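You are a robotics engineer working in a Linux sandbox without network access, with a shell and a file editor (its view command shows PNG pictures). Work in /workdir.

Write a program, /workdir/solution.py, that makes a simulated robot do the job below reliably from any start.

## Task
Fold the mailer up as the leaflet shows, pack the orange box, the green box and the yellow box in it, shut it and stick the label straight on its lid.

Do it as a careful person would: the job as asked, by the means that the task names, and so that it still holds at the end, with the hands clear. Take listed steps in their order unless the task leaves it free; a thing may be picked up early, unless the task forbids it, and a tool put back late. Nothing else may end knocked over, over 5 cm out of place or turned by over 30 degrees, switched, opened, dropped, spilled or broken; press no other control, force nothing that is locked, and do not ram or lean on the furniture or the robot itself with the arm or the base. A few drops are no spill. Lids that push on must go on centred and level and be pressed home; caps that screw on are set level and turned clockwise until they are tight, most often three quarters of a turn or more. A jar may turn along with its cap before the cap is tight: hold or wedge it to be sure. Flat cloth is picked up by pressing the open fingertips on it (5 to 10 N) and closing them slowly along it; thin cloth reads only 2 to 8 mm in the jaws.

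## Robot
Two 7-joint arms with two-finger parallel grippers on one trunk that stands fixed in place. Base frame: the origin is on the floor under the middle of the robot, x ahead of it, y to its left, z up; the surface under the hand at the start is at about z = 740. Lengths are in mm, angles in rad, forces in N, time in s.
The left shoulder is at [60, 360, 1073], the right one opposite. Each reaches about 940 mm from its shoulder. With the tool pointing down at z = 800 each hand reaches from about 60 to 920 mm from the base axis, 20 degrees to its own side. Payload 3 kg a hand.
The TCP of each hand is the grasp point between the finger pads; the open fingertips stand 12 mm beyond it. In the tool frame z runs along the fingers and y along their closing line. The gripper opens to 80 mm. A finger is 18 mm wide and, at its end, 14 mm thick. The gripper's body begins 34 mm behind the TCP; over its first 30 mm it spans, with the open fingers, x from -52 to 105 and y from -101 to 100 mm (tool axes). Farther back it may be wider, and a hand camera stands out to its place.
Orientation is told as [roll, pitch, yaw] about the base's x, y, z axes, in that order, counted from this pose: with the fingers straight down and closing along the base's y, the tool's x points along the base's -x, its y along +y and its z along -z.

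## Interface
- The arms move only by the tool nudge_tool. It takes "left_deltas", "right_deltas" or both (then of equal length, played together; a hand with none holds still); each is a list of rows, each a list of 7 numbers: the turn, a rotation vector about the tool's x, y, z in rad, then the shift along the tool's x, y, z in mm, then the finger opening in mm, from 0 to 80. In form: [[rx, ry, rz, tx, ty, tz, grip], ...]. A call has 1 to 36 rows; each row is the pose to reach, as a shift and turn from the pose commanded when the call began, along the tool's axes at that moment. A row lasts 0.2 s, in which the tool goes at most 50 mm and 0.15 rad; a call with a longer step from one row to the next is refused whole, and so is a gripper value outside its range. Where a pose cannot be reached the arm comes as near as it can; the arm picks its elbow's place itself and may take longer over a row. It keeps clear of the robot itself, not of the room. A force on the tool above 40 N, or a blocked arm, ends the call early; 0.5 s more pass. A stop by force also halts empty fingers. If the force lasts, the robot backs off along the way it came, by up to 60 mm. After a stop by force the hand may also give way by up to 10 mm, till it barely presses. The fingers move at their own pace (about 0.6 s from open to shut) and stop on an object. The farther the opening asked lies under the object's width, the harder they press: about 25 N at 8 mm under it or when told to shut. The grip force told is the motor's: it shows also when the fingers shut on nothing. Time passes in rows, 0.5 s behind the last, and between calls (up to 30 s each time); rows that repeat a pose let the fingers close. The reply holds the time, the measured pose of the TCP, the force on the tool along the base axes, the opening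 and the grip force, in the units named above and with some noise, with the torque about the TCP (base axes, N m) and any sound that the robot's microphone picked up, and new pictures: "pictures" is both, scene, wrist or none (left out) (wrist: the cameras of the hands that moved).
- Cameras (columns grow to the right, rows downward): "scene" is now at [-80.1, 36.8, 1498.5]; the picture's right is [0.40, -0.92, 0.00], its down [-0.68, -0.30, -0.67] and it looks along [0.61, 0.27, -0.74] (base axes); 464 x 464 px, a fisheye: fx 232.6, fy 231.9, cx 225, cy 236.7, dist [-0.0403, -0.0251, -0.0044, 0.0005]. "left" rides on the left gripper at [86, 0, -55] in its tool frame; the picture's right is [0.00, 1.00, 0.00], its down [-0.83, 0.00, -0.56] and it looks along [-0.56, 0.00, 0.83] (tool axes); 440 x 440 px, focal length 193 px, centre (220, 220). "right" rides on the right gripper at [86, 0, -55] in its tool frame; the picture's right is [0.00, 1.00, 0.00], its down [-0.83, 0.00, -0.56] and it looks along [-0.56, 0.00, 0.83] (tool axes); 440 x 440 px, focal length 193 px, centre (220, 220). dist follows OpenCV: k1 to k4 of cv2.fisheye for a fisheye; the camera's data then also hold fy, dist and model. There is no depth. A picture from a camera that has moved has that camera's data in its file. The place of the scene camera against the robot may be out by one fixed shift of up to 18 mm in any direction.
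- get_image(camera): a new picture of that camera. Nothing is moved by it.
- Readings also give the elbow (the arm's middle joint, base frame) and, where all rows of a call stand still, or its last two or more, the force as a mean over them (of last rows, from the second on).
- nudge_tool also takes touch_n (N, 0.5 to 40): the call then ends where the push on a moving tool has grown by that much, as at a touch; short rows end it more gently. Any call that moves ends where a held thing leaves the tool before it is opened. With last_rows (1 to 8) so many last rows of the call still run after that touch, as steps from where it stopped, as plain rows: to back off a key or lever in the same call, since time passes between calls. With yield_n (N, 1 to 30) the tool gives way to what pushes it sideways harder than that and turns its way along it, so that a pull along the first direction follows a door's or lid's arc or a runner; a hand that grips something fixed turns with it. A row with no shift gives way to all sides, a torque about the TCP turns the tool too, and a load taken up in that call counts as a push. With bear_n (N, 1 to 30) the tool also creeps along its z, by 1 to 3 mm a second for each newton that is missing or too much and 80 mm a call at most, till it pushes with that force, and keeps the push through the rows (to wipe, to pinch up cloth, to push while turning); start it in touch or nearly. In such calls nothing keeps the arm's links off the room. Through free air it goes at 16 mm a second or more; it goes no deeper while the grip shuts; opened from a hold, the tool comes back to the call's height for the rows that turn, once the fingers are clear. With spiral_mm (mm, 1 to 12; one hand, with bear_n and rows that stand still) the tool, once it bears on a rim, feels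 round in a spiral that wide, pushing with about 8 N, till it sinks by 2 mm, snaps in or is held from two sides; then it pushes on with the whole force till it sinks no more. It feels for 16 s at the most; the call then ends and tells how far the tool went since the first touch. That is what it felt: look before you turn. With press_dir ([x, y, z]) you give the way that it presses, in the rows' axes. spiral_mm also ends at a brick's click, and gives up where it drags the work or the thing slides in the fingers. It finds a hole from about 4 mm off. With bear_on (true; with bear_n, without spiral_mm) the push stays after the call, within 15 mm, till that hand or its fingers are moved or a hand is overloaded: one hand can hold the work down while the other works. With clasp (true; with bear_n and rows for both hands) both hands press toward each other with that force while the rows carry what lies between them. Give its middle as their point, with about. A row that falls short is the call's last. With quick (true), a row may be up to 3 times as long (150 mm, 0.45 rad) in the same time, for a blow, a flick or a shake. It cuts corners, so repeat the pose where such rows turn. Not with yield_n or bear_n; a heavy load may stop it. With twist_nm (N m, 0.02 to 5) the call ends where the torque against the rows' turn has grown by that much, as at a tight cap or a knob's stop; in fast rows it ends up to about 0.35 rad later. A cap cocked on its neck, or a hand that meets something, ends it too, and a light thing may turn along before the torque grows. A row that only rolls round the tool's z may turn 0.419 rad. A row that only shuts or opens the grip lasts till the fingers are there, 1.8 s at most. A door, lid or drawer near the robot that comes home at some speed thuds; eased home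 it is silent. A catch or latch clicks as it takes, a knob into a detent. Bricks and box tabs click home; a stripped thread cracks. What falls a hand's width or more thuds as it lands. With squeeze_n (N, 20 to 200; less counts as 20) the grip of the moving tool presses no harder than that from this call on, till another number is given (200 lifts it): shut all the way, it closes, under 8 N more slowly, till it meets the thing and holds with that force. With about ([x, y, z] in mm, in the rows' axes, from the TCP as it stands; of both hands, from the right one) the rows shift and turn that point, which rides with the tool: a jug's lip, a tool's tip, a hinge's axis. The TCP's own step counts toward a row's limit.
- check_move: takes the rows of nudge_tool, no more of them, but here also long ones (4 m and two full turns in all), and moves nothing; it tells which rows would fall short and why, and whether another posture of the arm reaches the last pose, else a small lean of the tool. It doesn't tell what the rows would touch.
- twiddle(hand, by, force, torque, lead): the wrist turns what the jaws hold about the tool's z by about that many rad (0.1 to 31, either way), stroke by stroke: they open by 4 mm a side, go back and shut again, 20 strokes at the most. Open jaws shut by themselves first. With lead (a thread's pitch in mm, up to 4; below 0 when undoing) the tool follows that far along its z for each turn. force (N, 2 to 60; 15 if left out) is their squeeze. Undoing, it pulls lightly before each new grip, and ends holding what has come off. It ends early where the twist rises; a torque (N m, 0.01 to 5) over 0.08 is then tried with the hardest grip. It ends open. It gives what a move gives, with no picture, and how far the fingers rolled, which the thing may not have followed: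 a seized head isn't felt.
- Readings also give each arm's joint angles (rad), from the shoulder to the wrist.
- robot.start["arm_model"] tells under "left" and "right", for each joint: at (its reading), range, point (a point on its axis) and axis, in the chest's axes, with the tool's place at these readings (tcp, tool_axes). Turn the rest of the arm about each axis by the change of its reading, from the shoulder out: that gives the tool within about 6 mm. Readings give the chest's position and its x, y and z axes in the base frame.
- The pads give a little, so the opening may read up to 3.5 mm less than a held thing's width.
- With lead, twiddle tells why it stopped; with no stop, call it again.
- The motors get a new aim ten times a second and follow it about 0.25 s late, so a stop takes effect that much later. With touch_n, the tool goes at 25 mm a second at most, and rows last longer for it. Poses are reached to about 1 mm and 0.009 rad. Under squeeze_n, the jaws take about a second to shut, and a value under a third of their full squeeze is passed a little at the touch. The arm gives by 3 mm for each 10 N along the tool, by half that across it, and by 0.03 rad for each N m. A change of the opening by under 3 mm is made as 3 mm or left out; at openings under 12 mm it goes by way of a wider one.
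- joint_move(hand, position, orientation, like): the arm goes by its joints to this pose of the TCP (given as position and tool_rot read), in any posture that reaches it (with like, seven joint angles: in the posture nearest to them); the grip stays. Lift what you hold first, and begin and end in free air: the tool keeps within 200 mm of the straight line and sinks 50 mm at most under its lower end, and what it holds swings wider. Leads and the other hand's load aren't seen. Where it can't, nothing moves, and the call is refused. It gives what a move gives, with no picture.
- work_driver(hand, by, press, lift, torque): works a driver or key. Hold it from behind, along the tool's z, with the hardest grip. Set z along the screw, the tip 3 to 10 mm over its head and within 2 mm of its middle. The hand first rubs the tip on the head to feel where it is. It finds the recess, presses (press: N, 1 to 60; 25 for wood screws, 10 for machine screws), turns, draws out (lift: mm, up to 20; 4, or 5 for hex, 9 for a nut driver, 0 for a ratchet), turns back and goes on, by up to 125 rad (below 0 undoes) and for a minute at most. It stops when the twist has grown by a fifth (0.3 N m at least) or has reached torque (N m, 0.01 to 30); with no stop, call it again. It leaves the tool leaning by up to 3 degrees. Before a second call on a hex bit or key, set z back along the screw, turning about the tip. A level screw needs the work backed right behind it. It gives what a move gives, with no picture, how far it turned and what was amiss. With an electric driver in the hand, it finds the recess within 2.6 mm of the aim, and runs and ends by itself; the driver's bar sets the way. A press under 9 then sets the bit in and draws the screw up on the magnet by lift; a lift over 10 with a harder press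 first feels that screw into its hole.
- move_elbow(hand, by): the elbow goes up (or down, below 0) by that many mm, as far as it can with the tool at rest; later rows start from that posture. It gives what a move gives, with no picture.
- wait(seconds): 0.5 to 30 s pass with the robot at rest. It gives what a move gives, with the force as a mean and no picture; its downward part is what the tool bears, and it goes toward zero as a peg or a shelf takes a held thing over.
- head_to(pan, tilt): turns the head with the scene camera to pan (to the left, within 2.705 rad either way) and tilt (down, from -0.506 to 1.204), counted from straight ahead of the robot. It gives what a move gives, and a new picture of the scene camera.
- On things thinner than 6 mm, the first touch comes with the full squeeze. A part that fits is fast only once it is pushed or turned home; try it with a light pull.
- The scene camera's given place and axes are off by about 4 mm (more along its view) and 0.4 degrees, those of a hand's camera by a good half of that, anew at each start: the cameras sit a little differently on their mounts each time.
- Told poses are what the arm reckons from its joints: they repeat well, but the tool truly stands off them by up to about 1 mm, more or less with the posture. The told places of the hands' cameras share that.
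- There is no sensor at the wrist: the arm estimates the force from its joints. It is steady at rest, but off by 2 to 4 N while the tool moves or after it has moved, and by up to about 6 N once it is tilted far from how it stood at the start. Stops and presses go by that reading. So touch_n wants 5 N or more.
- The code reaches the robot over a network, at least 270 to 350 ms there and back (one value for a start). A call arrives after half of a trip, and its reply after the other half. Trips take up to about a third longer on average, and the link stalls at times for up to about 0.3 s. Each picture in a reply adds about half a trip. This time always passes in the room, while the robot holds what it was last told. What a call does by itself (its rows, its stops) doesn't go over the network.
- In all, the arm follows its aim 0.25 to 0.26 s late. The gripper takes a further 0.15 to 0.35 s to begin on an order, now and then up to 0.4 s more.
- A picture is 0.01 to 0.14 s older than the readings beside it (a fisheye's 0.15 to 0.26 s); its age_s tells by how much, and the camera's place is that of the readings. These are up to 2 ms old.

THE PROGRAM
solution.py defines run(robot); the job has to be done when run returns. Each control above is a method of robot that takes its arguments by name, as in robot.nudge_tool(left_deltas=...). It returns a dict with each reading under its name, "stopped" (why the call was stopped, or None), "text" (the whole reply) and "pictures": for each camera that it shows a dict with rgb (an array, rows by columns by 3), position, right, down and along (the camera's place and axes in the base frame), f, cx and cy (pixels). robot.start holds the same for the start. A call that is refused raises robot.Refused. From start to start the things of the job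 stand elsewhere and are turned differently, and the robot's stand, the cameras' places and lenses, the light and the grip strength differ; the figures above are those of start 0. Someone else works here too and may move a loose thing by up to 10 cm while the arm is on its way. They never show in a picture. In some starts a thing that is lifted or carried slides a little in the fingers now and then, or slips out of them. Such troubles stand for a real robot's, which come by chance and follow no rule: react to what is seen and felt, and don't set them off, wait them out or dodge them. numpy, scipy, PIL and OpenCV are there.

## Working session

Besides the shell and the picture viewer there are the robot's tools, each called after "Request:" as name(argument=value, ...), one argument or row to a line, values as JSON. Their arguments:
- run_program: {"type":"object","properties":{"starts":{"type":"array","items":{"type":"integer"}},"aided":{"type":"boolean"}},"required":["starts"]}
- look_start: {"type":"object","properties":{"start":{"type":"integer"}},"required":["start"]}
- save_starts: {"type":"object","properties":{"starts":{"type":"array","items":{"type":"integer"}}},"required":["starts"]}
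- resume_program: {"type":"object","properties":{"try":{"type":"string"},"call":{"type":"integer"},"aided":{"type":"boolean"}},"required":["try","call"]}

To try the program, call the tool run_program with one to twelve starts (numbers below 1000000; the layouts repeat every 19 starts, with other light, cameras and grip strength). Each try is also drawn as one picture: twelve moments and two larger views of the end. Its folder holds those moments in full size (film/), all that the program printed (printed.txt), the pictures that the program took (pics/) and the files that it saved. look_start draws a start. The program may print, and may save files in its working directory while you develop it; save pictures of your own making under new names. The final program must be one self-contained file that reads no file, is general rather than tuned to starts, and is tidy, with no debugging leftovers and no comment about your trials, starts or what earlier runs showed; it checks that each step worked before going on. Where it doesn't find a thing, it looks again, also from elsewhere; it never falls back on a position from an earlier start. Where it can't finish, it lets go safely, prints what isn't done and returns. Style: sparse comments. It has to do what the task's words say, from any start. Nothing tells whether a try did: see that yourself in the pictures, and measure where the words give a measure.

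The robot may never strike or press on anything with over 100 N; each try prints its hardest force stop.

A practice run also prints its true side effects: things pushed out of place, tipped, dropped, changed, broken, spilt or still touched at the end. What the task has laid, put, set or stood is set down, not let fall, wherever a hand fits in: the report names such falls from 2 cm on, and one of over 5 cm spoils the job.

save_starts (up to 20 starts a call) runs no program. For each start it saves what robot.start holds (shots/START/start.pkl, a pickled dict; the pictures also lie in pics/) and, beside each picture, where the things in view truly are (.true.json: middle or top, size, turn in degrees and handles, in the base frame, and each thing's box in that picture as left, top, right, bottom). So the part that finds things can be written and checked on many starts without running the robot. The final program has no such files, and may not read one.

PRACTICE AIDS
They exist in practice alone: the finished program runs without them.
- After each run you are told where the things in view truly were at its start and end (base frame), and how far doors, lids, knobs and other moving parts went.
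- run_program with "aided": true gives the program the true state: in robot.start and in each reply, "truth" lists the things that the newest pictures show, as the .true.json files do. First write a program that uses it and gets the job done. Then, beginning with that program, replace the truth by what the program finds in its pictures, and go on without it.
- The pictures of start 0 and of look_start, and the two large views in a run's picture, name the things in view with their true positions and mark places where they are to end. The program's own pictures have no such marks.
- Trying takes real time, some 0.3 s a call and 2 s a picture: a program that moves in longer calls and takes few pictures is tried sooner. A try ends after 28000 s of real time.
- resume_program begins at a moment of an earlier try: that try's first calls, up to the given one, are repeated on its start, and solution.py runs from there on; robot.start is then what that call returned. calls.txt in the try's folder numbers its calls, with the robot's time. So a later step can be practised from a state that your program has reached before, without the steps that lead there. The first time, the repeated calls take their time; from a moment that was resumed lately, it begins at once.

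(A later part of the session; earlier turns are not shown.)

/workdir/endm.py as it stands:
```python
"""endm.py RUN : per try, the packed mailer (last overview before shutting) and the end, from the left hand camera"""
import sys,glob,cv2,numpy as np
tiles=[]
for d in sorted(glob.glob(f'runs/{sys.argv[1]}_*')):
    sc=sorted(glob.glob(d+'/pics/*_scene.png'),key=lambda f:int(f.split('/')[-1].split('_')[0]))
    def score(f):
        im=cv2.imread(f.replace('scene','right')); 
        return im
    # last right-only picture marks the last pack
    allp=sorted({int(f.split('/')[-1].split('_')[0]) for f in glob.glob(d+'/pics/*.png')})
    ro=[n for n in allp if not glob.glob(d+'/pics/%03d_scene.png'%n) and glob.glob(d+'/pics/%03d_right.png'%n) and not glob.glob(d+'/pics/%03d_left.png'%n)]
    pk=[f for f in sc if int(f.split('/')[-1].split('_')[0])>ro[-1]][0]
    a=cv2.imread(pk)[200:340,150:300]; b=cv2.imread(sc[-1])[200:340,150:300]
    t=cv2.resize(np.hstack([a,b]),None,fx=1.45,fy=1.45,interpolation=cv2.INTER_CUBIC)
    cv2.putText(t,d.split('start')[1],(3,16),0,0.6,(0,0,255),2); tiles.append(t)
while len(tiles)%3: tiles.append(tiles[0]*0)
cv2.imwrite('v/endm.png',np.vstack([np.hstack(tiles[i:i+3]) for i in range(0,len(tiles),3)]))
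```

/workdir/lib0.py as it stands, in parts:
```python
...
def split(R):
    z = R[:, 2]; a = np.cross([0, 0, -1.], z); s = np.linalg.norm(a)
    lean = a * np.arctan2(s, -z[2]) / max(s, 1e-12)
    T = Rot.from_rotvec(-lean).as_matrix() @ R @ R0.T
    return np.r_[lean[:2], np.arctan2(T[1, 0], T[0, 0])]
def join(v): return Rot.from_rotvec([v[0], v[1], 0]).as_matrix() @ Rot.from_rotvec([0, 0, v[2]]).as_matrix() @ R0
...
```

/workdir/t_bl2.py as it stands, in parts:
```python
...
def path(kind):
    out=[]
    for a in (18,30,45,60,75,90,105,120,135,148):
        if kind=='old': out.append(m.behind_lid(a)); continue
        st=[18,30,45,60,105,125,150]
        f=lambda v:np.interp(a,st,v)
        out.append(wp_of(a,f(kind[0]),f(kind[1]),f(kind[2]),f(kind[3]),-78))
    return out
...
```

```bash
cd /workdir && python3 endm.py 137 && sed -n 860,1230p solution.py
```

```text
                  place(ring(57, 38), self.label)]
        if self.boxes:
            things.append(place(ring(42, 108, 24), self.board))
        things += [place(ring(55, 55, 16), box) for box in self.boxes.values() if box]
        return np.vstack(things)

    def gaps(self, room, pose, offsets=np.zeros((1, 3))):
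        """How much room a step has at a pose; lying awkwardly for the arms or near the edge counts as a lack of it."""
        obstacles = np.vstack([self.obstacles(), place(PEELING, self.label)]) if room == 'lid' else self.obstacles()
        centres = offsets + (pose['x'], pose['y'], 0)
        gaps = np.minimum(clearance(ROOM[room], pose, obstacles, offsets), local(centres, self.table)[:, 0] - 60)
        if room == 'lid':
            gaps = np.minimum(gaps, (170 - abs(centres[:, 1])) / 4)
        return gaps if room == 'front' else np.minimum(gaps, (95 - abs(centres[:, 0] - 480)) / 4)

    def route(self, goal):
        """The poses on the freest of three ways to a goal, and the least gap along it."""
        start, obstacles = self.mailer, self.obstacles()
        panels = [local(surface([body]), start) for body in mailer_bodies(start)]
        parts = [points[points[:, 2] < 95].T for points in panels if points[:, 2].min() < 95]
        outline = [(x.min(), x.max(), y.min(), y.max(), z.min() - 3) for x, y, z in parts]
        best = None, -np.inf
        for via in (goal, dict(goal, y=start['y']), dict(goal, x=start['x'])):
            poses = slide(start, via) + slide(via, goal)
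            gap = min(clearance(outline, pose, obstacles)[0] for pose in poses[1::2])
            if min(gap, 10) > best[1] + 1:
                best = poses, min(gap, 10)
        return best

    def best_place(self, rooms, depths):
        """A pose square to the table that is free for the first of the rooms, and for as many more as can be."""
        offsets = block(depths, np.arange(-240, 251, 5), [0]) @ turn(UP, self.table['yaw']).T
        gaps = np.array([self.gaps(room, self.table, offsets) for room in rooms])
        centres = offsets + (self.table['x'], self.table['y'], 0)
        worth = 20 * np.minimum(gaps[0], 14) + 10 * np.cumprod(gaps >= 10, 0).sum(0) + 0.2 * np.minimum(gaps[0], 30)
        worth -= 0.02 * abs(centres[:, 1]) + 0.02 * abs(centres[:, 0] - 490)
        worth -= 0.02 * abs(centres[:, 1] - self.mailer['y'])
        for _ in range(8):
            best = worth.argmax()
            goal = dict(self.table, x=centres[best, 0], y=centres[best, 1])
            if self.route(goal)[1] > -5:
                return goal, gaps[0, best]
            worth[np.linalg.norm(centres - centres[best], axis=1) < 50] = -np.inf
        raise Trouble('the mailer is hemmed in')

    def make_room(self, rooms):
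        """Drags the mailer by its front wall if the next step would come too near the other things."""
        need, skew = (0, 12) if self.mailer['tuck'] > 20 else (8, 8)
        for _ in range(3):
            goal, gap = self.best_place(rooms, np.arange(75, 256, 10))
            if self.gaps(rooms[0], self.mailer)[0] > min(need, gap - 3) and abs(self.mailer['yaw'] - goal['yaw']) < skew:
                return
            self.drag(goal)
            self.look()

    def drag(self, goal):
        # Near the body the arm on the mailer's own side cannot bend enough.
        side = -1 if max(goal['y'], self.mailer['y']) > 150 else 1

        def jaws(z, grip, front=90):
            return tcp(hand(90 * side), (-61.5 - 58 * cos(front), 35 * side, z), grip)

        def way_in(grip, front=90):
            # A folded tuck flap overhangs the way straight down.
            back = (-55 if self.mailer['tuck'] > 20 else 0, 0, 0)
            return [shifted(jaws(250, grip, front), back), shifted(jaws(110, grip, front), back), jaws(95, grip, front)]

        front, ahead = min(self.mailer['front'], 90), max(0, side * (self.mailer['y'] - goal['y']))
        self.fly({side: way_in(36, front), -side: [shifted(*self.aside(-side), (0, -side * ahead, 0))]})
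        self.go(side, jaws(60, 36, front), jaws(60, 36, (front + 90) / 2), *[jaws(60, 0)] * 4, step=10)
        self.arms.move({side: [placed(jaws(60, 0), pose) for pose in self.route(goal)[0]]})
        self.mailer.update(goal)
        # The card can cling to a pad; a stroke downward wipes it off.
        self.go(side, *[jaws(60, 14)] * 3)
        self.go(side, jaws(52, 14), jaws(52, 30), jaws(52, 30), jaws(75, 30), step=4)
        self.fly({side: way_in(30)[::-1]}, step=25)

    # -- Folding --

    def square_up(self, rooms):
        """Cages the flat blank between two fingers and lays it square, its front wall over the table's edge."""
        goal = self.best_place(rooms, [100])[0]

        def post(side, gap, z):
            axes = hand(90 * side, -90, 20 if side > 0 else 0)
            return at(axes, (-side * (76.3 + gap), side * (152 + gap), z), 0, (-9, 0, 12))

        for height in (110, 50, 50, 50, 50):
            before = self.mailer
            views = self.peek({side: [post(side, 10, height)] for side in HANDS}, 'both')
            self.mailer = find_mailer([view for view in views if view.camera.name != 'scene'], before)
            if not self.mailer:
                self.mailer = before
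                raise Trouble('the blank has moved')
            if height < 100 and distance(before, self.mailer) < 3:
                break
        self.skim({side: post(side, 10, SKIM) for side in HANDS})
        posts = {side: post(side, 0.5, SKIM) for side in HANDS}
        self.both({side: [posts[side]] for side in HANDS}, step=2.5)
        poses = self.route(goal)[0]
        self.arms.move({side: [placed(posts[side], pose) for pose in poses + [goal] * 2] for side in HANDS})
        self.mailer.update(goal)
        self.fly({side: [post(side, 4, 1), post(side, 6, 10), post(side, 6, 100)] for side in HANDS})

    def raise_front(self):
        """Hooks the front wall from below at the table's edge and bends it well past upright."""
        # So near the body only the farther arm has room to bend.
        side = 1 if self.mailer['y'] < 30 else -1
        hook, y = hand(180, 180, 20), np.clip(-side * self.mailer['y'] - 90, -55, 60)

        def holder(z, x=33, out=0):
            return against(hand(180, 0, 40), (x, side * (y - 105 - out), z), 80)

        def finger(x, z):
            return at(hook, (x, side * y, z), 0, (-9, 0, 12))

        def under(angle):
            radius = np.interp(angle, [25, 50, 70, 90], [70.5, 71, 71, 60])
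            rim = finger(-61.5 - radius * cos(angle) - 1.5 * sin(angle), 1.5 + radius * sin(angle) - 1.5 * cos(angle))
            return shifted(rim, hook[:, 2] * np.interp(angle, [70, 90], [13, 0]))

        self.both({side: [tcp(hand(), (-60, side * y, 170)), finger(-145, 50)], -side: [holder(170, 33, 60), holder(80)]})
        self.fly({side: [finger(-145, -13)], -side: [holder(7)]})
        self.both({side: [finger(-131, -13)], -side: [holder(-3), holder(-6.5, 30)]}, step=1.6)
        self.go(side, *map(under, [*range(0, 140, 5), *range(140, 157, 2)]))
        self.arms.wait(8)
        self.fly({side: [*map(under, range(150, 69, -10)), finger(-105, 80), tcp(hand(), (-110, side * y, 150))]})
        self.fly({-side: [holder(120)]})

    def raise_wing(self):
        """Clasps the lid by its wings and lifts the right one by friction, which gives a finger room beneath it."""
        def rim(side, angle, bite, by=0):
            if side > 0:
                return shifted(against(hand(-115), (205, 150 - bite, 0), 0, heading(90)), by)
            return shifted(at_rim(side, 205, 87.5, 62.5, angle, bite), by)

        self.both({side: [rim(side, 0, -30, 150 * UP)] for side in HANDS})
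        self.skim({side: rim(side, 0, -8, SKIM * UP) for side in HANDS})
        self.both({side: [rim(side, 0, bite, SKIM * UP) for bite in (0, 4, 4)] for side in HANDS}, step=2)
        self.go(-1, *[rim(-1, angle, np.interp(angle, [30, 70], [4, 2])) for angle in range(3, 61, 3)])
        self.fly({-1: [rim(-1, angle, -4, -3 * UP) for angle in range(54, 15, -8)] + [rim(-1, 20, -15), rim(-1, 20, -15, 100 * UP)],
                  1: [rim(1, 0, bite, SKIM * UP) for bite in (2, 0, -2, -2, -2, -10)] + [rim(1, 0, -10, 130 * UP)]})

    def lift_back(self):
        """Lifts lid and back wall by the raised wing until they no longer lie flat."""
        def under(angle, y=-97, up=0):
            point = (75.5 + 121 * cos(angle) - 12 * sin(angle), y, 2.3 + 121 * sin(angle) + 12 * cos(angle) + up)
            return at(hand(90, -90, 50), point, 0, (9, 0, 12))

        def holder(z):
            return tcp(hand(), (-28, 20, z), 80)

        self.both({1: [holder(200)], -1: [under(0, -190, 150), under(0, -165, 80)]})
        self.fly({1: [holder(19)], -1: [under(0, -152, 2)]})
        self.both({1: [holder(7.5)], -1: [under(0, -134)]}, step=1.6)
        # Close to its crease the wing carries the lid without folding.
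        self.go(-1, under(0, -130, 10), under(0, -120, 26), under(0, -102, 2), under(2), under(6), step=5)
        self.go(-1, *map(under, range(8, 105, 4)))
        self.fly({-1: [under(angle, np.interp(angle, [32, 72, 104], [-122, -103, -97])) for angle in range(96, 31, -8)]})
        # The finger stays under the wing while the hold is changed, or the blank would tip onto its lid.
        self.fly({1: [holder(30), holder(150)]})
        self.hold_flap(1)
        self.fly({-1: [under(24, -122), under(24, -190)]})

    def raise_back(self):
        """Pushes the back wall well past upright with a finger behind the lid."""
        if self.mailer['back'] < 20:
            self.lift_back()
        else:
            self.go(-1, shifted(behind_lid(18, 130), 130 * UP))
            self.hold_flap(1)
        self.fly({-1: [behind_lid(18, 110)]})
        self.go(-1, *map(behind_lid, [18, *range(20, 125, 4), *range(127, 149, 3)]))
        self.arms.wait(20)
        self.fly({-1: [*map(behind_lid, range(140, 55, -8)), behind_lid(56, 140)]})
        self.let_go(1)

    def push_wing(self, side, axes, y, start, end, dwell=0):
        """Pushes a wing of the standing lid along x."""
        away = (start, side * 230, 140)
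        self.fly({side: [at(axes, (start, side * 230, 190)), at(axes, away), at(axes, (start, side * y, 137))]})
        self.go(side, *[at(axes, (end, side * y, 137))] * (1 + dwell), step=14)
        self.fly({side: [at(axes, (start, side * (y + 5), 137)), at(axes, away)]})

    def fold_ears(self, side):
        """Sweeps both ears inward one by one, then bends them together past square."""
        def jaws(x, y, grip, z=20, skew=0):
            return at(hand((-90 - skew) * side, (90 - skew) * side, 50), (x, side * y, z), grip, (9, 0, 12))

        self.hold_flap(-side, STEEP)
        if self.mailer['back'] > 76:
            # With the back wall leaning out a little, its ear swings clear of the side flap.
            self.push_wing(-1, hand(90, -90, 70), 118, 0, 78)
        self.fly({side: [jaws(20, 230, 80, 150), jaws(20, 220, 80, 90)]})
        self.go(side, jaws(30, 175, 80, 40), jaws(56, 162, 80), jaws(56, 134, 80), step=20)
        # The skew keeps the palm off the end of the front ear.
        self.go(side, jaws(20, 134, 80), jaws(0, 132, 80), jaws(2, 122, 56, 20, 6), *[jaws(3, 105, 44, 20, 12)] * 2, step=8)
        self.go(side, jaws(3, 135, 44, 20, 12), jaws(0, 185, 44), jaws(-125, 185, 0), jaws(-125, 134, 0), step=20)
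        self.go(side, jaws(-70, 136, 0), jaws(-50, 130, 0), jaws(-36, 116, 0), jaws(-32, 99, 0), step=8)
        # Met on their ends instead of their faces, the ears would jam like struts.
        self.go(side, jaws(-32, 160, 0), *[jaws(2, 160, 72)] * 2, jaws(2, 150, 72), step=20)
        self.go(side, jaws(2, 122, 72), jaws(2, 117, 60), jaws(3, 112, 50), jaws(3, 108, 44), step=8)
        self.go(side, jaws(3, 95, 48), jaws(3, 86, 57), jaws(3, 81, 65), jaws(3, 76, 76), step=3)
        for x in (-1, 7):
            self.go(side, jaws(x, 76, 76), step=2)
            self.arms.wait(5)
        self.fly({side: [jaws(0, 130, 50, 30), jaws(0, 200, 50, 80)]}, step=15)
        self.let_go(-side)

    def stand_walls(self):
        """Nudges the front and back wall upright."""
        axes = hand(-90, 90, 60)
        self.hold_flap(-1, STEEP)
        self.fly({1: [at(axes, (-110, 200, 150)), at(axes, (-110, 170, 70))]})
        self.go(1, *[at(axes, (x, y, 55)) for x, y in ((-110, 80), (-78, 80), (-75, 80), (-95, 80))], at(axes, (-95, 200, 90)), step=15)
        self.push_wing(1, axes, 135, 95 + 135 * cos(self.mailer['back']) / sin(self.mailer['back']), 66)
        self.let_go(-1)

    def flatten_wing(self):
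        """Pinches the right wing and bends it back out of the right wall's way."""
        def jaws(angle, grip=0, radius=45, z=146):
            return tcp(hand(90 - angle, -90 - angle, 75), (65, -87.5, z) + radius * heading(-90 - angle), grip)

        start = min(self.mailer['wing', -1], 20)
        self.hold_wall()
        self.fly({-1: [jaws(start, 56, 150, 190), jaws(start, 56, 100)]})
        self.go(-1, jaws(start, 56), *[jaws(start)] * 3, step=15)
        self.go(-1, *map(jaws, [*np.linspace(start, -24, 9), -24, -24, -24, -17, -10, -4]))
        self.fly({-1: [jaws(-4, 30)] * 3 + [jaws(-4, 30, 140)]}, step=20)
        self.let_go(1)

    def fold_wall(self, side):
        hold = self.hold_wall if side < 0 else lambda: self.hold_flap(-1)
        x = -5 if side > 0 else -25
        outer, fold = self.mailer['outer', side], self.mailer['top', side] + self.mailer['inner', side]
        hold()
        if outer + fold < 24:
            self.lift_flap(side)
        if outer < 10:
            self.crease_wall(side, x, np.clip(outer + fold, 26, 60))
        self.roll_wall(side, x)
        try:
            self.latch_wall(side, x)
        except Trouble:
            # A wall that has not locked springs against the jaws and would lift the mailer with them.
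            self.let_go(-side)
            hold()
            point, axes, _ = self.here(side)
            self.fly({side: [(point, axes, 80)] * 4})
            raise
        self.let_go(-side)

    def lift_flap(self, side):
        """Lifts the end of a side flap by friction, then again from beneath, and bends its inner wall up."""
        def rim(angle, bite, by=0):
            return shifted(at_rim(side, 0, 176, 72, angle, bite), by)

        self.go(side, rim(0, -8, 130 * UP))
        self.skim({side: rim(0, -8, SKIM * UP)})
        self.go(side, *[rim(0, bite, SKIM * UP) for bite in (2, 6, 6)], step=1.3)
        self.go(side, *[rim(angle, np.interp(angle, [20, 60], [6, 3])) for angle in range(3, 55, 3)])
        self.go(side, *[rim(angle, -4) for angle in range(54, 5, -8)], rim(6, 4, SKIM * UP), step=5)
        self.go(side, *[rim(angle, np.interp(angle, [10, 60], [6, 14])) for angle in range(10, 87, 4)])
        self.fly({side: [*[rim(angle, 8) for angle in range(78, 27, -10)], rim(28, -12), rim(28, -12, 90 * UP)]})

    def crease_wall(self, side, x, slope):
        """Pinches the inner wall and raises the outer wall with it, which breaks the crease at the floor."""
        def jaws(outer, fold, grip=0, radius=48, tilt=None):
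            axes = hand(180, 90 * side, 90 - outer - fold if tilt is None else tilt)
            return at(axes, on_wall(side, x, outer, fold, radius), grip, (0, side * max(grip / 2, 1.5), 12))

        entry = jaws(0, slope - 12, 76, 77, 0)
        self.fly({side: [shifted(entry, 120 * UP), shifted(entry, 30 * UP)]})
        self.go(side, entry, jaws(2, max(slope - 12, 25), 70, 64, 0), jaws(7, 45, 56, 54, 5), jaws(12, 62, 40),
                *[jaws(12, 62, grip) for grip in (28, 16, 8, 0, 0)], step=6)
        if self.arms.width(side) < 1:
            raise Trouble('the inner wall is not in the jaws')
        self.go(side, *[jaws(outer, 58 + 0.35 * outer) for outer in range(15, 55, 3)])
        self.fly({side: [jaws(40, 62), jaws(26, 48), *[jaws(26, 48, 14)] * 3, jaws(26, 48, 14, 100)]}, step=8)

    def roll_wall(self, side, x):
        """Rolls the flap up over the ears until the jaws straddle it."""
        def behind(outer):
            # Columns: outer wall, fold, the contact's distance from the fold, the hand's tilt, its opening.
            stations = np.array([(14, 22, 66, 25, 0), (16, 40, 52, 25, 0), (20, 54, 52, 25, 0), (32, 68, 53, 28, 0),
                                 (58, 78, 53, 43, 78), (70, 85, 47, 39, 72), (76, 87, 45, 34, 42), (88, 90, 45, 22, 42)])
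            _, fold, radius, tilt, grip = (np.interp(outer, stations[:, 0], column) for column in stations.T)
            axes = hand(180, 90 * side, tilt)
            corners = fingertips(grip) @ axes.T
            foremost = np.average(corners, 0, np.exp(-side * corners[:, 1] / 1.5))
            return on_wall(side, x, outer, fold, radius) - foremost * (0, 1, 1), axes, grip

        def straddle(z, tilt, grip):
            return at(hand(180, 90 * side, tilt), (x, side * 101, z), grip, (0, side * grip / 2, 12))

        self.fly({side: [shifted(behind(14), 90 * UP), behind(14)]})
        self.go(side, *map(behind, range(16, 89, 2)), step=7)
        self.go(side, straddle(50, 10, 42), straddle(35, 0, 42), step=4)
        self.go(side, *[straddle(35, 0, grip) for grip in (36, 30, 24, 20)], step=3)

    def latch_wall(self, side, x):
        """Squeezes the double wall, then presses its top down and inward until the tabs click into the floor."""
        def palm(z, tilt=0, grip=0):
            return at(hand(180, -90 * side, tilt), (x, side * 95, z - 20), grip, (0, 0, -14))

        def pump(top, z, tilt):
            # Jaws that clamp the wall come loose at a wider opening.
            grip = 16.5 if self.arms.squeeze(side) > 15 else 14
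            self.go(side, *[palm(top, tilt, grip)] * 3, *[palm(z, tilt, 14)] * 2, step=1.6)

        self.arms.clicked = False
        # The closing jaws shift the mailer a little, so the holding hand eases off.
        point, axes = self.arms.pose(-side)
        self.arms.move({-side: [(point - 3 * UP, axes, 80) if side > 0 else (point, axes, 0)]})
        self.go(side, *[palm(82)] * 4, step=2)
        if not 6 < self.arms.width(side) < 30:
            raise Trouble('the wall is not in the jaws')
        for _ in range(4):
            if self.arms.width(side) < 12:
                break
            self.go(side, *[palm(82, 6)] * 3, *[palm(82, -4)] * 3, palm(82), swing=0.045)
        # Tilted, the loose jaws keep the inner wall flat without braking it.
        self.go(side, *[palm(82, 0, 14)] * 4, *[palm(82, 16, 14)] * 2, swing=0.05)
        z = 65.5
        pump(82, z, 16)
        if side > 0:
            # While the back wall leans in, the corner of its ear keeps the wall's top up.
            self.let_go(-1)
            self.fly({-1: [behind_lid(68, 130), behind_lid(68)]})
            self.go(-1, behind_lid(80), behind_lid(91), step=5)
        for tilt, push in ((18, 32), (18, 34), (20, 36), (16, 36), (20, 38), (18, 38), (16, 42), (18, 42)):
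            if not self.arms.clicked:
                z -= np.clip((push - np.linalg.norm(self.arms.force(side))) / 2.8, -1, 1.5)
                pump(73, z, tilt)
        self.go(side, palm(76, 10, 14), step=5, swing=0.06)
        if side > 0:
            self.fly({-1: [behind_lid(91, 130)]})
        if not self.arms.clicked:
            raise Trouble('the tabs did not click')
        self.fly({side: [*[palm(76, 10, 30)] * 2, palm(82, 0, 30), palm(140, 0, 30)]}, step=10, swing=0.06)

    # -- Packing --

    def around(self, name, boxes):
        """Points of the things that may be in the way of a hand at a box."""
        others = [place(patch(-length / 2, length / 2, -width / 2, width / 2, 16, 5), boxes[other])
                  for other, (length, width) in BOXES.items() if other != name and boxes.get(other)]
        return np.vstack([*others, surface(mailer_bodies(self.mailer)), place(ring(80, 60), self.label)])

    def best_grip(self, name, boxes):
        """The end of a box with most room for the hand: its worth, the box's frame turned that way, and the opening."""
        box, obstacles, back, choices = boxes[name], self.around(name, boxes), SLOTS[name][2], []
        for yaw in (handy(box['yaw']) + flip for flip in (0, -180, 180)):
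            for spare in (16, 8):
                half = (BOXES[name][1] + spare) / 2
                room = [(-back - 14, -back + 10, -half - 17, half + 17, 5), (-back - 60, -back + 35, -104, 104, 45),
                        (-back - 135, -back, -18, 18, 30)]
                gap = clearance(room, dict(box, yaw=yaw), obstacles)[0]
                awkward = abs(yaw - 50) / 200 + (6 if yaw < -40 else 0)
                if -110 < yaw < 155:
                    choices.append((min(gap, 4) + spare / 10 - awkward, dict(box, yaw=yaw), 2 * half))
        return max(choices, key=lambda choice: choice[0])

    def choose_grip(self, name):
        """The frame and the opening for taking a box; a hand that has to turn far does so above the lid."""
        worth, frame, opening = self.best_grip(name, self.boxes)
        if worth < -3:
            raise Trouble(f'there is no room to take the {name} box')
        if abs(lean_and_spin(self.here(-1, frame)[1])[2]) > 0.7:
            self.fly({-1: [self.lifted(-1, 220, frame), at_box(name, 200, opening)]}, frame=frame)
        return frame, opening
```

View /workdir/v/endm.png

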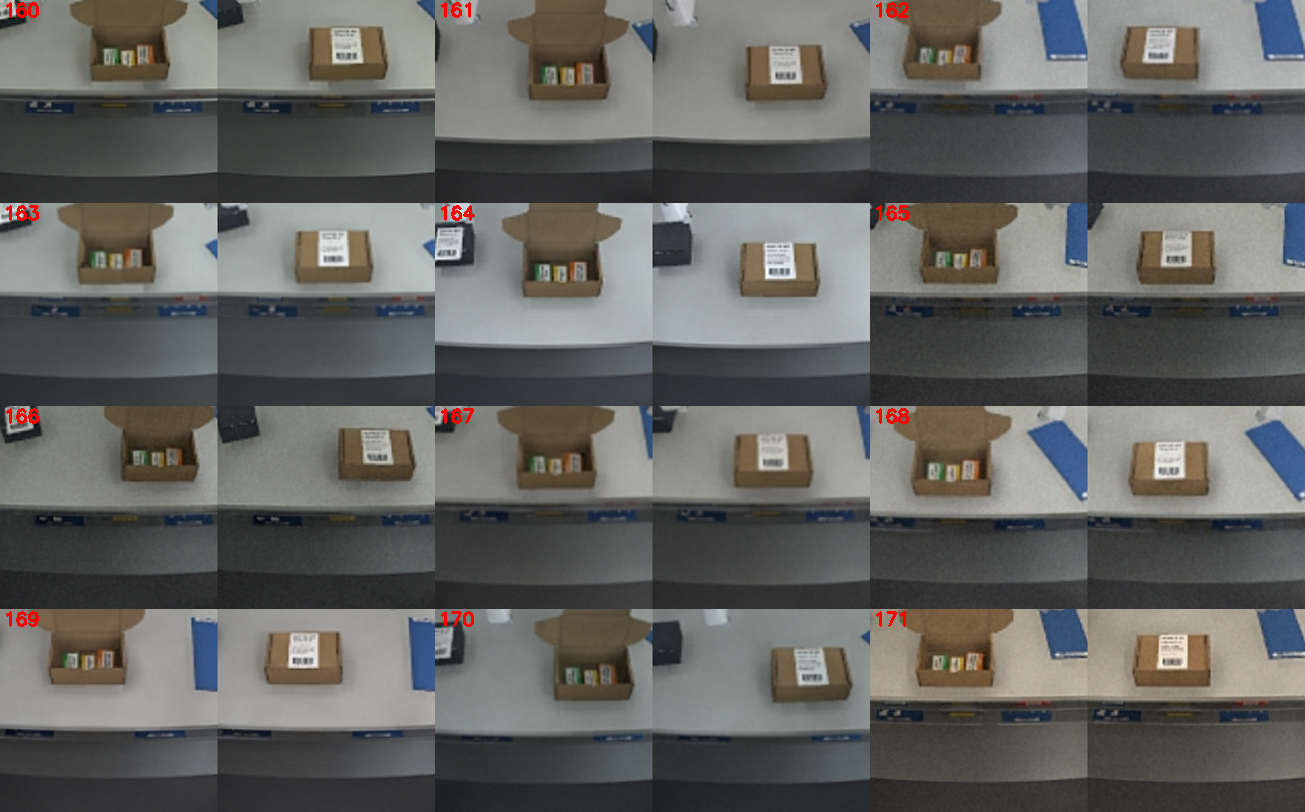

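```bash
cd /workdir && sed -n 1230,1571p solution.py
```

```text
        return frame, opening

    def pushes(self, name, other):
        """Ways to push a box along or across itself, each with its worth for taking the named box."""
        box = self.boxes[other]
        obstacles = np.vstack([self.around(other, self.boxes), place(ring(65, 140, 8), self.board)])
        for across in (0, 1):
            frame = dict(box, z=TABLE, yaw=handy(box['yaw'] + 90 * across))
            length, width = np.roll(BOXES[other], across) / 2
            for by in (-55, -40, -28, -16, 16, 28, 40, 55):
                start, goal = -np.sign(by) * (length + 16), place((by, 0, 0), frame)
                room = [(start - 12, start + 12, -17, 17, 12),
                        (by - length + 2, by + length - 2, 2 - width, width - 2, box['z'] - TABLE + 4),
                        (start + min(by, 0) - 110, start + max(by, 0) + 56, -104, 104, 50)]
                gap = min(clearance(room, frame, obstacles)[0], local(goal, self.table)[0] - 50)
                if box['z'] > TABLE + 4:
                    gap = min(gap, *((45, 120) - abs(local(goal, self.board)[:2])) / 8)
                worth = self.best_grip(name, {**self.boxes, other: dict(box, x=goal[0], y=goal[1])})[0]
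                yield worth + 3 * min(gap, 0) - abs(by) / 30, frame, start, by

    def push(self, frame, start, end, z):
        """Pushes with the shut fingertips along a frame's x."""
        self.fly({-1: [at(hand(), (start, 0, height)) for height in (210, z + 39, z + 29)]}, frame=frame)
        self.go(-1, *[at(hand(), (x, 0, z)) for x in (start, end, end + 4 * np.sign(start - end))], frame=frame, step=5)
        self.fly({-1: [self.lifted(-1, 220)]})

    def lay_flat(self, name):
        """Tips over a box that stands on an edge, toward the middle of the board if there is room."""
        frame = dict(self.boxes[name], yaw=handy(self.boxes[name]['yaw']))
        _, width, height = frame['size']

        def worth(way):
            middle = way * (8 + height / 2)
            room = [(middle - height / 2, middle + height / 2, -width / 2, width / 2, 5)]
            off = local(place((middle, 0, 0), frame), self.board)
            return 10 * min(clearance(room, frame, self.around(name, self.boxes))[0], 5) - np.hypot(off[0], off[1] / 2)

        way = max((1, -1), key=worth)
        self.push(frame, -28 * way, 4 * way, height - 12)

    def free_box(self, name):
        """Gets a box to lie flat and with room for the fingers beside it, pushing boxes apart if need be."""
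        for _ in range(4):
            self.find_boxes(name)
            if stands(self.boxes[name]):
                self.lay_flat(name)
                continue
            now = self.best_grip(name, self.boxes)[0]
            if now > 1:
                return
            pushes = [push for other, box in self.boxes.items() if box for push in self.pushes(name, other)]
            worth, frame, start, by = max(pushes, key=lambda push: push[0])
            if worth < now:
                return
            self.push(frame, start, start + by + 7 * np.sign(by), 11)
        raise Trouble(f'the {name} box does not come free')

    def box_view(self, waypoint, frame):
        view, = self.peek({-1: [waypoint]}, frame=frame, step=30)
        view.clear *= 1 - cv2.dilate(view.cover(mailer_bodies(self.mailer)), np.ones((7, 7)))
        return view

    def find_boxes(self, name):
        """Looks for the boxes that are left, on the board and then round the mailer, until the named one is seen."""
        board = dict(self.board, yaw=handy(self.board['yaw']))
        spots = [(board, 0, 0), (board, 0, 90), (board, 0, -90), (board, -70, 0)]
        for frame, x, y in spots + [(self.mailer, x, y) for x, y in ((0, -230), (120, -260), (-70, -200))]:
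            view = self.box_view(tcp(hand(), (x - 10, y, 220), 80), frame)
            below = dict(frame, **dict(zip('xy', place((x, y, 0), frame))))
            self.boxes = {other: find_box(view, other, below, self.board, (170, 245)) for other in self.boxes}
            if self.boxes[name]:
                return
        raise Trouble(f'the {name} box cannot be found')

    def pick(self, name):
        """Takes a box, looking at it until it has stayed put; returns the frame that it was taken in."""
        self.go(1, *self.aside(1))
        self.free_box(name)
        for height in (80, 40, 40, 40, 40, 40):
            frame, opening = self.choose_grip(name)
            self.boxes[name] = find_box(self.box_view(at_box(name, height, opening), frame), name, frame, self.board)
            if not self.boxes[name] or stands(self.boxes[name]):
                raise Trouble(f'the {name} box does not lie where it did')
            if height < 80 and distance(frame, self.boxes[name]) < 6:
                break
        frame, opening = self.choose_grip(name)
        self.go(-1, at_box(name, 20, opening), at_box(name, 0, opening), *[at_box(name, 0, 0)] * 4, frame=frame, step=5)
        if abs(self.arms.width(-1) - BOXES[name][1] + 2) > 5:
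            raise Trouble(f'the {name} box is not in the jaws')
        self.boxes[name] = None
        return frame

    def put_back(self, name, frame):
        """Sets a box down along an arc about its free end, which lays it flat if it hangs."""
        reach = BOXES[name][0] / 2 + SLOTS[name][2]
        arc = [shifted(at_box(name, 2 + reach * sin(angle), 0), (reach * (1 - cos(angle)), 0, 0)) for angle in range(80, -1, -5)]
        self.go(-1, self.lifted(-1, 220))
        if self.arms.width(-1) > 20:
            self.go(-1, shifted(arc[0], 140 * UP), *arc, frame=frame, step=30)

    def pack(self, name):
        (x, y, z), tilt, _, _ = SLOTS[name]
        axes, opening = hand(180, 90, tilt), BOXES[name][1] + 7

        def way(grip):
            return [tcp(hand(), (-25, -170, 138), grip), tcp(axes, (x, 0.7 * y, 135), grip), tcp(axes, (x, 0.8 * y, z + 25), grip)]

        frame = self.pick(name)
        try:
            self.go(-1, at_box(name, 100, 0), frame=frame, step=25, carrying=True)
            if frame['yaw'] < 10:
                # The camera points toward the mailer and has to pass over its wing.
                self.go(-1, self.lifted(-1, 230), shifted(way(0)[0], 90 * UP), step=30, carrying=True)
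            view, = self.peek({-1: way(0)[:1]}, step=30, carrying=True)
            if hanging(view, name, *self.arms.pose(-1)):
                raise Trouble(f'the {name} box has swung down in the jaws')
            self.go(-1, *way(0)[1:], step=30, carrying=True)
            self.go(-1, tcp(axes, (x, y, z)), step=4, carrying=True)
        except Trouble:
            if self.arms.width(-1) > 20:
                self.put_back(name, frame)
            raise
        self.fly({-1: [tcp(axes, (x, y, z), opening)] * 4 + way(opening)[::-1]}, step=30)

    # -- Shutting --

    def fold_tuck(self):
        """Pinches the tuck flap from the side and rolls it forward."""
        def jaws(angle, y=-72, grip=0):
            point = knee(0) + 52 * np.array([-sin(angle), 0, cos(angle)]) + (0, y, 0)
            return tcp(turn((0, 1, 0), -angle) @ hand(90, -90, 90), point, grip)

        self.pin(1)
        self.fly({-1: [jaws(0, -230, 70), jaws(0, -130, 70)]})
        self.go(-1, jaws(0, -72, 70), *[jaws(0)] * 4, step=20)
        self.go(-1, *map(jaws, [*range(5, 101, 5), 100, 100, 100, *range(95, 59, -5)]))
        self.fly({-1: [jaws(58, -72, 30)] * 3 + [jaws(58, -220, 30)]}, step=25)
        self.let_go(1)

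    def fold_wing(self, side):
        """Brings a wing round with one finger and squeezes it against the lid."""
        def jaws(x, y, grip=60):
            return at(hand(-90 * side, 90 * side, 80), (x + grip / 2, side * y, 145), grip)

        def round_to(angle):
            radius = np.interp(angle, [0, 90, 150], [48, 46, 42])
            x = 66 - radius * sin(angle) + 1.5 * cos(angle) + np.interp(angle, [80, 100], [14, 0])
            return jaws(x, 87.5 + radius * cos(angle) + 1.5 * sin(angle), 60 if angle < 115 else 68 - x)

        self.pin(-side)
        self.fly({side: [jaws(106, 220), jaws(106, 135)]}, step=30)
        self.go(side, *map(round_to, range(0, 111, 10)))
        self.go(side, *map(round_to, range(115, 156, 5)), step=4)
        self.arms.wait(4)
        self.fly({side: [*map(round_to, range(145, 114, -10)), jaws(24, 85), jaws(24, 130), jaws(24, 220)]}, step=15)
        self.let_go(-side)

    def shut_lid(self):
        """Straddles the crease of the tuck flap, carries the lid down with the flap bent in, and presses it home."""
        def jaws(x, z, grip):
            return at(hand(90), (x + grip / 2, 0, z), grip)

        def hug(lid, tuck):
            angle, radius = lid + tuck, np.interp(lid, [20, 40, 58, 70], [48, 44, 37, 27])
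            x, _, z = knee(lid) + [1.5 * cos(angle) - radius * sin(angle), 0, 1.5 * sin(angle) + radius * cos(angle)]
            rear = 62.2 + (1.5 - (z - 74.5) * sin(lid)) / cos(lid)
            return jaws(x, z, min(80, rear - x))

        def on_lid(lid, radius):
            return jaws(-17.8 - radius * sin(lid) + 1.5 * cos(lid), 74.5 + radius * cos(lid) + 1.5 * sin(lid), 80)

        start = min(self.mailer['lid'], 54)
        self.go(1, tcp(hand(90), (20, 230, 300), 60))
        self.pin(-1)
        if start < 15:
            self.fly({1: [jaws(34, 290, 60), jaws(34, 255, 60)]})
            self.go(1, jaws(34, 230, 60), jaws(31, 213, 60), jaws(27, 195, 60), jaws(22, 180, 60), hug(0, 112), step=5)
        else:
            self.fly({1: [shifted(hug(start, 50), by) for by in ((0, 0, 130), (0, 0, 30))]})
            self.go(1, *[hug(start, tuck) for tuck in range(52, 113, 6)], step=4)
        self.go(1, *[hug(lid, 112) for lid in range(3, 58, 3) if lid > start])
        self.go(1, *[hug(lid, np.interp(lid, [62, 70], [112, 106])) for lid in range(58, 71, 2)])
        # With its crease bent further first, the lid barely bears on the pad that slides out along it.
        self.go(1, on_lid(77, 41), *[on_lid(84, 43)] * 4, step=1.6)
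        self.go(1, on_lid(72, 43), on_lid(58, 46), on_lid(62, 100), step=4)
        self.let_go(-1)
        self.go(1, on_lid(76, 100), on_lid(84, 100), step=4)
        self.go(1, on_lid(88, 100), on_lid(92, 100), on_lid(92, 100), step=2)
        self.fly({1: [on_lid(70, 100), jaws(-100, 200, 80)]}, step=15)

    # -- The label --

    def holds_label(self):
        return 0.1 < self.arms.width(1) < 2

    def spot_label(self):
        """Looks at the label on the feeder until it has stayed put."""
        self.fly({1: [self.lifted(1, 170)], -1: self.aside(-1)})
        for x, z in ((45, 110), (45, 70), (30, 90), (60, 90), (45, 70)):
            views = self.peek({1: [tcp(hand(), (x, 0, z), 80)]}, frame=self.label)
            before, found = self.label, find_label(views, self.label)
            self.label = found or find_feeder(views + self.overview(), self.table) or before
            if found and z < 100 and distance(before, found) < 3:
                return
        raise Trouble('the label cannot be made out')

    def peel_label(self):
        """Pinches the label's free end and lifts it off the feeder."""
        end, inward = np.array([-41.0, 0, 0]), np.array([sin(45), 0, -cos(45)])
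        closing = [nip(end + up * UP, grip) for grip, up in ((40, 0), (30, 0), (20, 0), (10, 1), (0, 3), (0, 4), (0, 4), (0, 4))]
        for _ in range(4):
            try:
                if not self.holds_label():
                    self.spot_label()
                    self.fly({1: [nip(end - 60 * inward + 80 * UP, 40), nip(end - 40 * inward, 40)]}, frame=self.label)
                    self.go(1, *closing, frame=self.label, step=8)
                self.go(1, nip(end + (39, 0, 104)), frame=self.label, step=5)
                if self.holds_label():
                    return
            except Trouble:
                if not self.holds_label():
                    self.withdraw()
        raise Trouble('the label does not come off the feeder')

    def stick_label(self):
        """Sets the hanging label's far edge on the lid, lays it down, and pins it while the jaws let go."""
        def corner(x, z, grip=0, tilt=45):
            return nip(np.array([x - 3, 0, z]), grip, tilt, grip / 2)

        def arc(angle):
            return corner(58.7 - 98 * cos(angle), 75 + 98 * sin(angle), 0, np.interp(angle, [10, 53], [52, 45]))

        presser = hand(-40, -40, 40)
        self.fly({1: [corner(0, 180)]}, step=12)
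        if not self.holds_label():
            raise Trouble('the label has left the jaws')
        self.go(1, corner(0, 170), corner(0, 154), step=3)
        self.go(1, *map(arc, range(51, 14, -3)))
        self.go(1, corner(-36.5, 92, 0, 52), step=2)
        self.go(-1, tcp(hand(-60, -60, 40), (60, -230, 200)))
        self.press(-1, presser, np.array([35, -10, 76.5]), 0, 2.5, against(presser, (100, -100, 150)))
        self.go(1, *[corner(-36.5, 92, grip, 52) for grip in (4, 8, 12, 12, 12)])
        self.go(1, corner(-45, 92, 12, 52), corner(-75, 86, 12, 52), step=2)
        self.fly({1: [corner(-85, 105, 12, 52), corner(-70, 180, 12, 45), *self.aside(1)]}, step=25)
        self.fly({-1: [against(presser, (35, -10, 95)), at(hand(), (35, 0, 95))]}, step=20)
        # The lid's free end gives way by a few mm.
        for x, y, _ in block((42, 14, -14, -42), (-20, 20), [0]):
            self.go(-1, *[at(hand(), (x, y, z + 0.045 * x)) for z in (82, 77, 74.5, 72.5, 70.5, 70.5, 82)])

    def check_parcel(self):
        self.look()
        if not self.shut():
            self.attempt(self.shut_lid, [], SHUT, self.shut)
        middle = dict(self.mailer, z=TABLE + 76.5)
        label = find_label([view for view in self.views if view.camera.name != 'scene'], middle)
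        if not label or distance(label, middle) > 20:
            raise Trouble('the label is not seen straight on the lid')

    # -- The order of work --

    def attempt(self, step, rooms, angles=(), done=None):
        """Does a step and looks at what came of it, up to seven times.

        angles gives, for each crease that moves, the angle it should come to rest at and by how much it may miss.
        """
        angles = dict(angles)
        for _ in range(7):
            trouble = None
            try:
                if rooms and self.mailer['lid'] < 30:
                    self.make_room(rooms)
                step()
            except Trouble as error:
                trouble = error
                self.withdraw()
            self.look({crease: float(angle) for crease, (angle, _) in angles.items()})
            folded = all(abs(self.mailer[crease] - angle) <= slack for crease, (angle, slack) in angles.items())
            if done() if done else folded and not trouble:
                return
        raise trouble or Trouble('it does not look as it should')

    def squared(self):
        depth = local((self.mailer['x'], self.mailer['y'], 0), self.table)[0]
        return 88 < depth < 110 and abs(self.mailer['yaw'] - self.table['yaw']) < 3

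    def shut(self):
        return self.mailer['lid'] > 82 and self.mailer['back'] > 85 and self.mailer['tuck'] > 65

    def steps(self):
        rooms = list(ROOM)

        def step(action, room, angles=(), done=None):
            return lambda: self.attempt(action, rooms[rooms.index(room):] if room else [], angles, done)

        def ears(wall, angle):
            return {(wall + ' ear', side): (angle, 90) for side in HANDS}

        def inward(side):
            return {('front ear', side): (85, 25), ('back ear', side): (85, 25), 'front': (80, 20), 'back': (64, 25)}

        def double(side):
            return {('outer', side): (90, 6), ('top', side): (80, 40), ('inner', side): (100, 40),
                    ('front ear', side): (90, 25), ('back ear', side): (90, 25), 'front': (89, 8), 'back': (89, 8)}

        def pack(name):
            self.attempt(lambda: self.pack(name), rooms[rooms.index('pack'):], (), lambda: packed(self.views, name, self.mailer))
            del self.boxes[name]

        return [
            ('find the things', self.survey),
            ('lay the blank square', step(lambda: self.square_up(rooms), None, (), self.squared)),
            ('raise the front wall', step(self.raise_front, None, {'front': (86, 8), **ears('front', -26)})),
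            ('raise a wing', step(self.raise_wing, 'wing', {('wing', -1): (30, 13), ('wing', 1): (0, 15)})),
            ('raise the back wall', step(self.raise_back, 'back', {'back': (82, 7), 'lid': (0, 20), ('wing', -1): (33, 30),
                                                                  **ears('back', -4)})),
            ('fold in the right ears', step(lambda: self.fold_ears(-1), 'right ears', inward(-1))),
            ('fold in the left ears', step(lambda: self.fold_ears(1), 'left ears', inward(1))),
            ('stand the walls upright', step(self.stand_walls, 'left ears', {'front': (90, 6), 'back': (88, 5), ('wing', 1): (0, 20)})),
            ('fold and lock the left wall', step(lambda: self.fold_wall(1), 'left wall', double(1))),
            ('flatten the right wing', step(self.flatten_wing, 'right wall', {('wing', -1): (-4, 14)})),
            ('fold and lock the right wall', step(lambda: self.fold_wall(-1), 'right wall', double(-1))),
            *[(f'pack the {name} box', lambda name=name: pack(name)) for name in BOXES],
            ('fold the tuck flap', step(self.fold_tuck, 'lid', {'tuck': (51, 14), 'lid': (0, 15)})),
            ('fold the right wing', step(lambda: self.fold_wing(-1), 'lid', {('wing', -1): (90, 15), 'lid': (0, 15)})),
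            ('fold the left wing', step(lambda: self.fold_wing(1), 'lid', {('wing', 1): (90, 15), 'lid': (0, 15)})),
            ('shut the lid', step(self.shut_lid, 'lid', SHUT, self.shut)),
            ('peel the label', self.peel_label),
            ('stick the label on', self.stick_label),
            ('check the parcel', self.check_parcel)]


def run(robot):
    job = Job(robot)
    steps = job.steps()
    for i, (_, step) in enumerate(steps):
        try:
            step()
        except Trouble as trouble:
            job.withdraw()
            print(f'Stopped: {trouble}. Not done: ' + ', '.join(name for name, _ in steps[i:]) + '.')
            return
    print('The mailer is folded, packed, shut and labelled.')
```

```bash
cd /workdir && head -5 runs/137_start164/calls.txt && for d in runs/136_* runs/137_*; do echo "== $d: $(wc -l < $d/calls.txt)"; grep -n -i -E "left the tool|thud|force on the tool|slip|fall|crack|block" $d/calls.txt | cut -c1-220; done; cmp solution.py runs/137_start171/solution.py && echo same; cat br.sh
```

```text
1 1.5 s head_to
2 5.5 s nudge_tool
3 10.7 s nudge_tool
4 14.1 s nudge_tool
5 22.6 s nudge_tool
== runs/136_start148: 296
== runs/136_start149: 296
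== runs/136_start150: 306
== runs/136_start151: 313
== runs/136_start152: 287
== runs/136_start153: 301
== runs/136_start154: 339
== runs/136_start155: 306
== runs/136_start156: 298
== runs/136_start157: 314
== runs/136_start158: 295
== runs/136_start159: 305
== runs/137_start160: 292
== runs/137_start161: 323
== runs/137_start162: 286
== runs/137_start163: 304
== runs/137_start164: 357
== runs/137_start165: 295
== runs/137_start166: 288
== runs/137_start167: 288
== runs/137_start168: 299
== runs/137_start169: 316
== runs/137_start170: 315
== runs/137_start171: 289
same
#!/bin/bash
# brief report of runs: ./br.sh 095
for d in /workdir/runs/$1*; do echo "### $(basename $d) $(tail -1 $d/log.txt | cut -c1-100)"; awk '/^==/{h=$0; n=0} /WITHDRAW|REFUSED|STOP.*(limit|thud|block)|NOT SEEN.*\(250|SWING.* [3-9]0|PACKED.*False|reach/{if(h){print h; h=""}; print} /overview/{} ' $d/log.txt | sed 's/stopped in row/row/; s/the force on the tool passed its limit at/F/; s/(the readin.*//; s/attempt:[0-9]* //g; s/ go:[0-9]*//; s/ both:[0-9]* move:[0-9]*//; s/<lambda>:[0-9]* //' | cut -c1-${2:-170}; done
```

```bash
cd /workdir && cat > seq.py <<'E'
import sys,glob,os,re
for d in sorted(sum([glob.glob(f'runs/{r}_*') for r in sys.argv[1:]],[])):
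    P={}
    for f in glob.glob(d+'/pics/*.png'):
        n,c=os.path.basename(f)[:-4].split('_'); P.setdefault(int(n),set()).add(c)
    s=''.join('O' if len(P[n])==3 else 'r' if P[n]=={'right'} else 'l' if P[n]=={'left'} else 's' if P[n]=={'scene'} else 'w' for n in sorted(P))
    print(d.split('start')[1], re.sub(r'O{3,}',lambda m:'O%d '%len(m.group()),s))
E
python3 seq.py 136 137
```

```text
148 OsO16 rrrrOrrrrOrrrrOrrrrO5 llO
149 OsO17 rrrrOrrrrOrrrrO5 llO
150 OsO18 rrrrOrrrrOrrrrO5 llO
151 OsO19 rrrrOrrrrOrrrrO5 llO
152 OsO16 rrrrOrrrrOrrrrO5 llO
153 OsO17 rrrrOrrrrOrrrrO5 llO
154 OsO23 rrrrOrrrrOrrrrO5 llO
155 OsO18 rrrrOrrrrOrrrrO5 llO
156 OsO17 rrrrOrrrrrOrrrrO5 llO
157 OsO19 rrrrOrrrrOrrrrO5 llO
158 OsO17 rrrrOrrrrOrrrrO5 llO
159 OsO18 rrrrOrrrrOrrrrO5 llO
160 OsO16 rrrrOrrrrOrrrrO5 llO
161 OsO19 rrrrOrrrrOrrrrOrrrrO5 llO
162 OsO16 rrrrOrrrrOrrrrO5 llO
163 OsO18 rrrrOrrrrOrrrrO5 llO
164 OsO21 rrrrOrrrrOrrrrOrrrrrOOrrrrrrrrO5 llO
165 OsO17 rrrrOrrrrOrrrrO5 llO
166 OsO16 rrrrOrrrrOrrrrO5 llO
167 OsO16 rrrrOrrrrOrrrrO5 llO
168 OsO17 rrrrOrrrrOrrrrO5 llO
169 OsO19 rrrrOrrrrOrrrrO5 llO
170 OsO19 rrrrOrrrrOrrrrO5 llO
171 OsO16 rrrrOrrrrrOrrrrO5 llO
```

```bash
cd /workdir && cat > rm.py <<'E'
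import sys,glob,os,cv2,numpy as np
d=glob.glob(f'runs/*_start{sys.argv[1]}')[-1]
P={}
for f in glob.glob(d+'/pics/*.png'):
    n,c=os.path.basename(f)[:-4].split('_'); P.setdefault(int(n),{})[c]=f
ns=sorted(P); r=[n for n in ns if set(P[n])=={'right'}]
T=[]
for n in ns:
    if r[0]<=n<=r[-1] or n==[m for m in ns if m>r[-1]][0]:
        if 'scene' in P[n]: im=cv2.resize(cv2.imread(P[n]['scene'])[150:330,170:350],(220,220),interpolation=cv2.INTER_CUBIC)
        else: im=cv2.resize(cv2.imread(P[n]['right']),(220,220),interpolation=cv2.INTER_AREA)
        cv2.putText(im,str(n),(3,16),0,0.6,(0,0,255),2); T.append(im)
W=7 if len(T)>20 else 5
while len(T)%W: T.append(T[0]*0)
cv2.imwrite(f'v/rm{sys.argv[1]}.png',np.vstack([np.hstack(T[i:i+W]) for i in range(0,len(T),W)]))
E
for s in 148 161 164; do python3 rm.py $s; done
```

```text
(no output)
```

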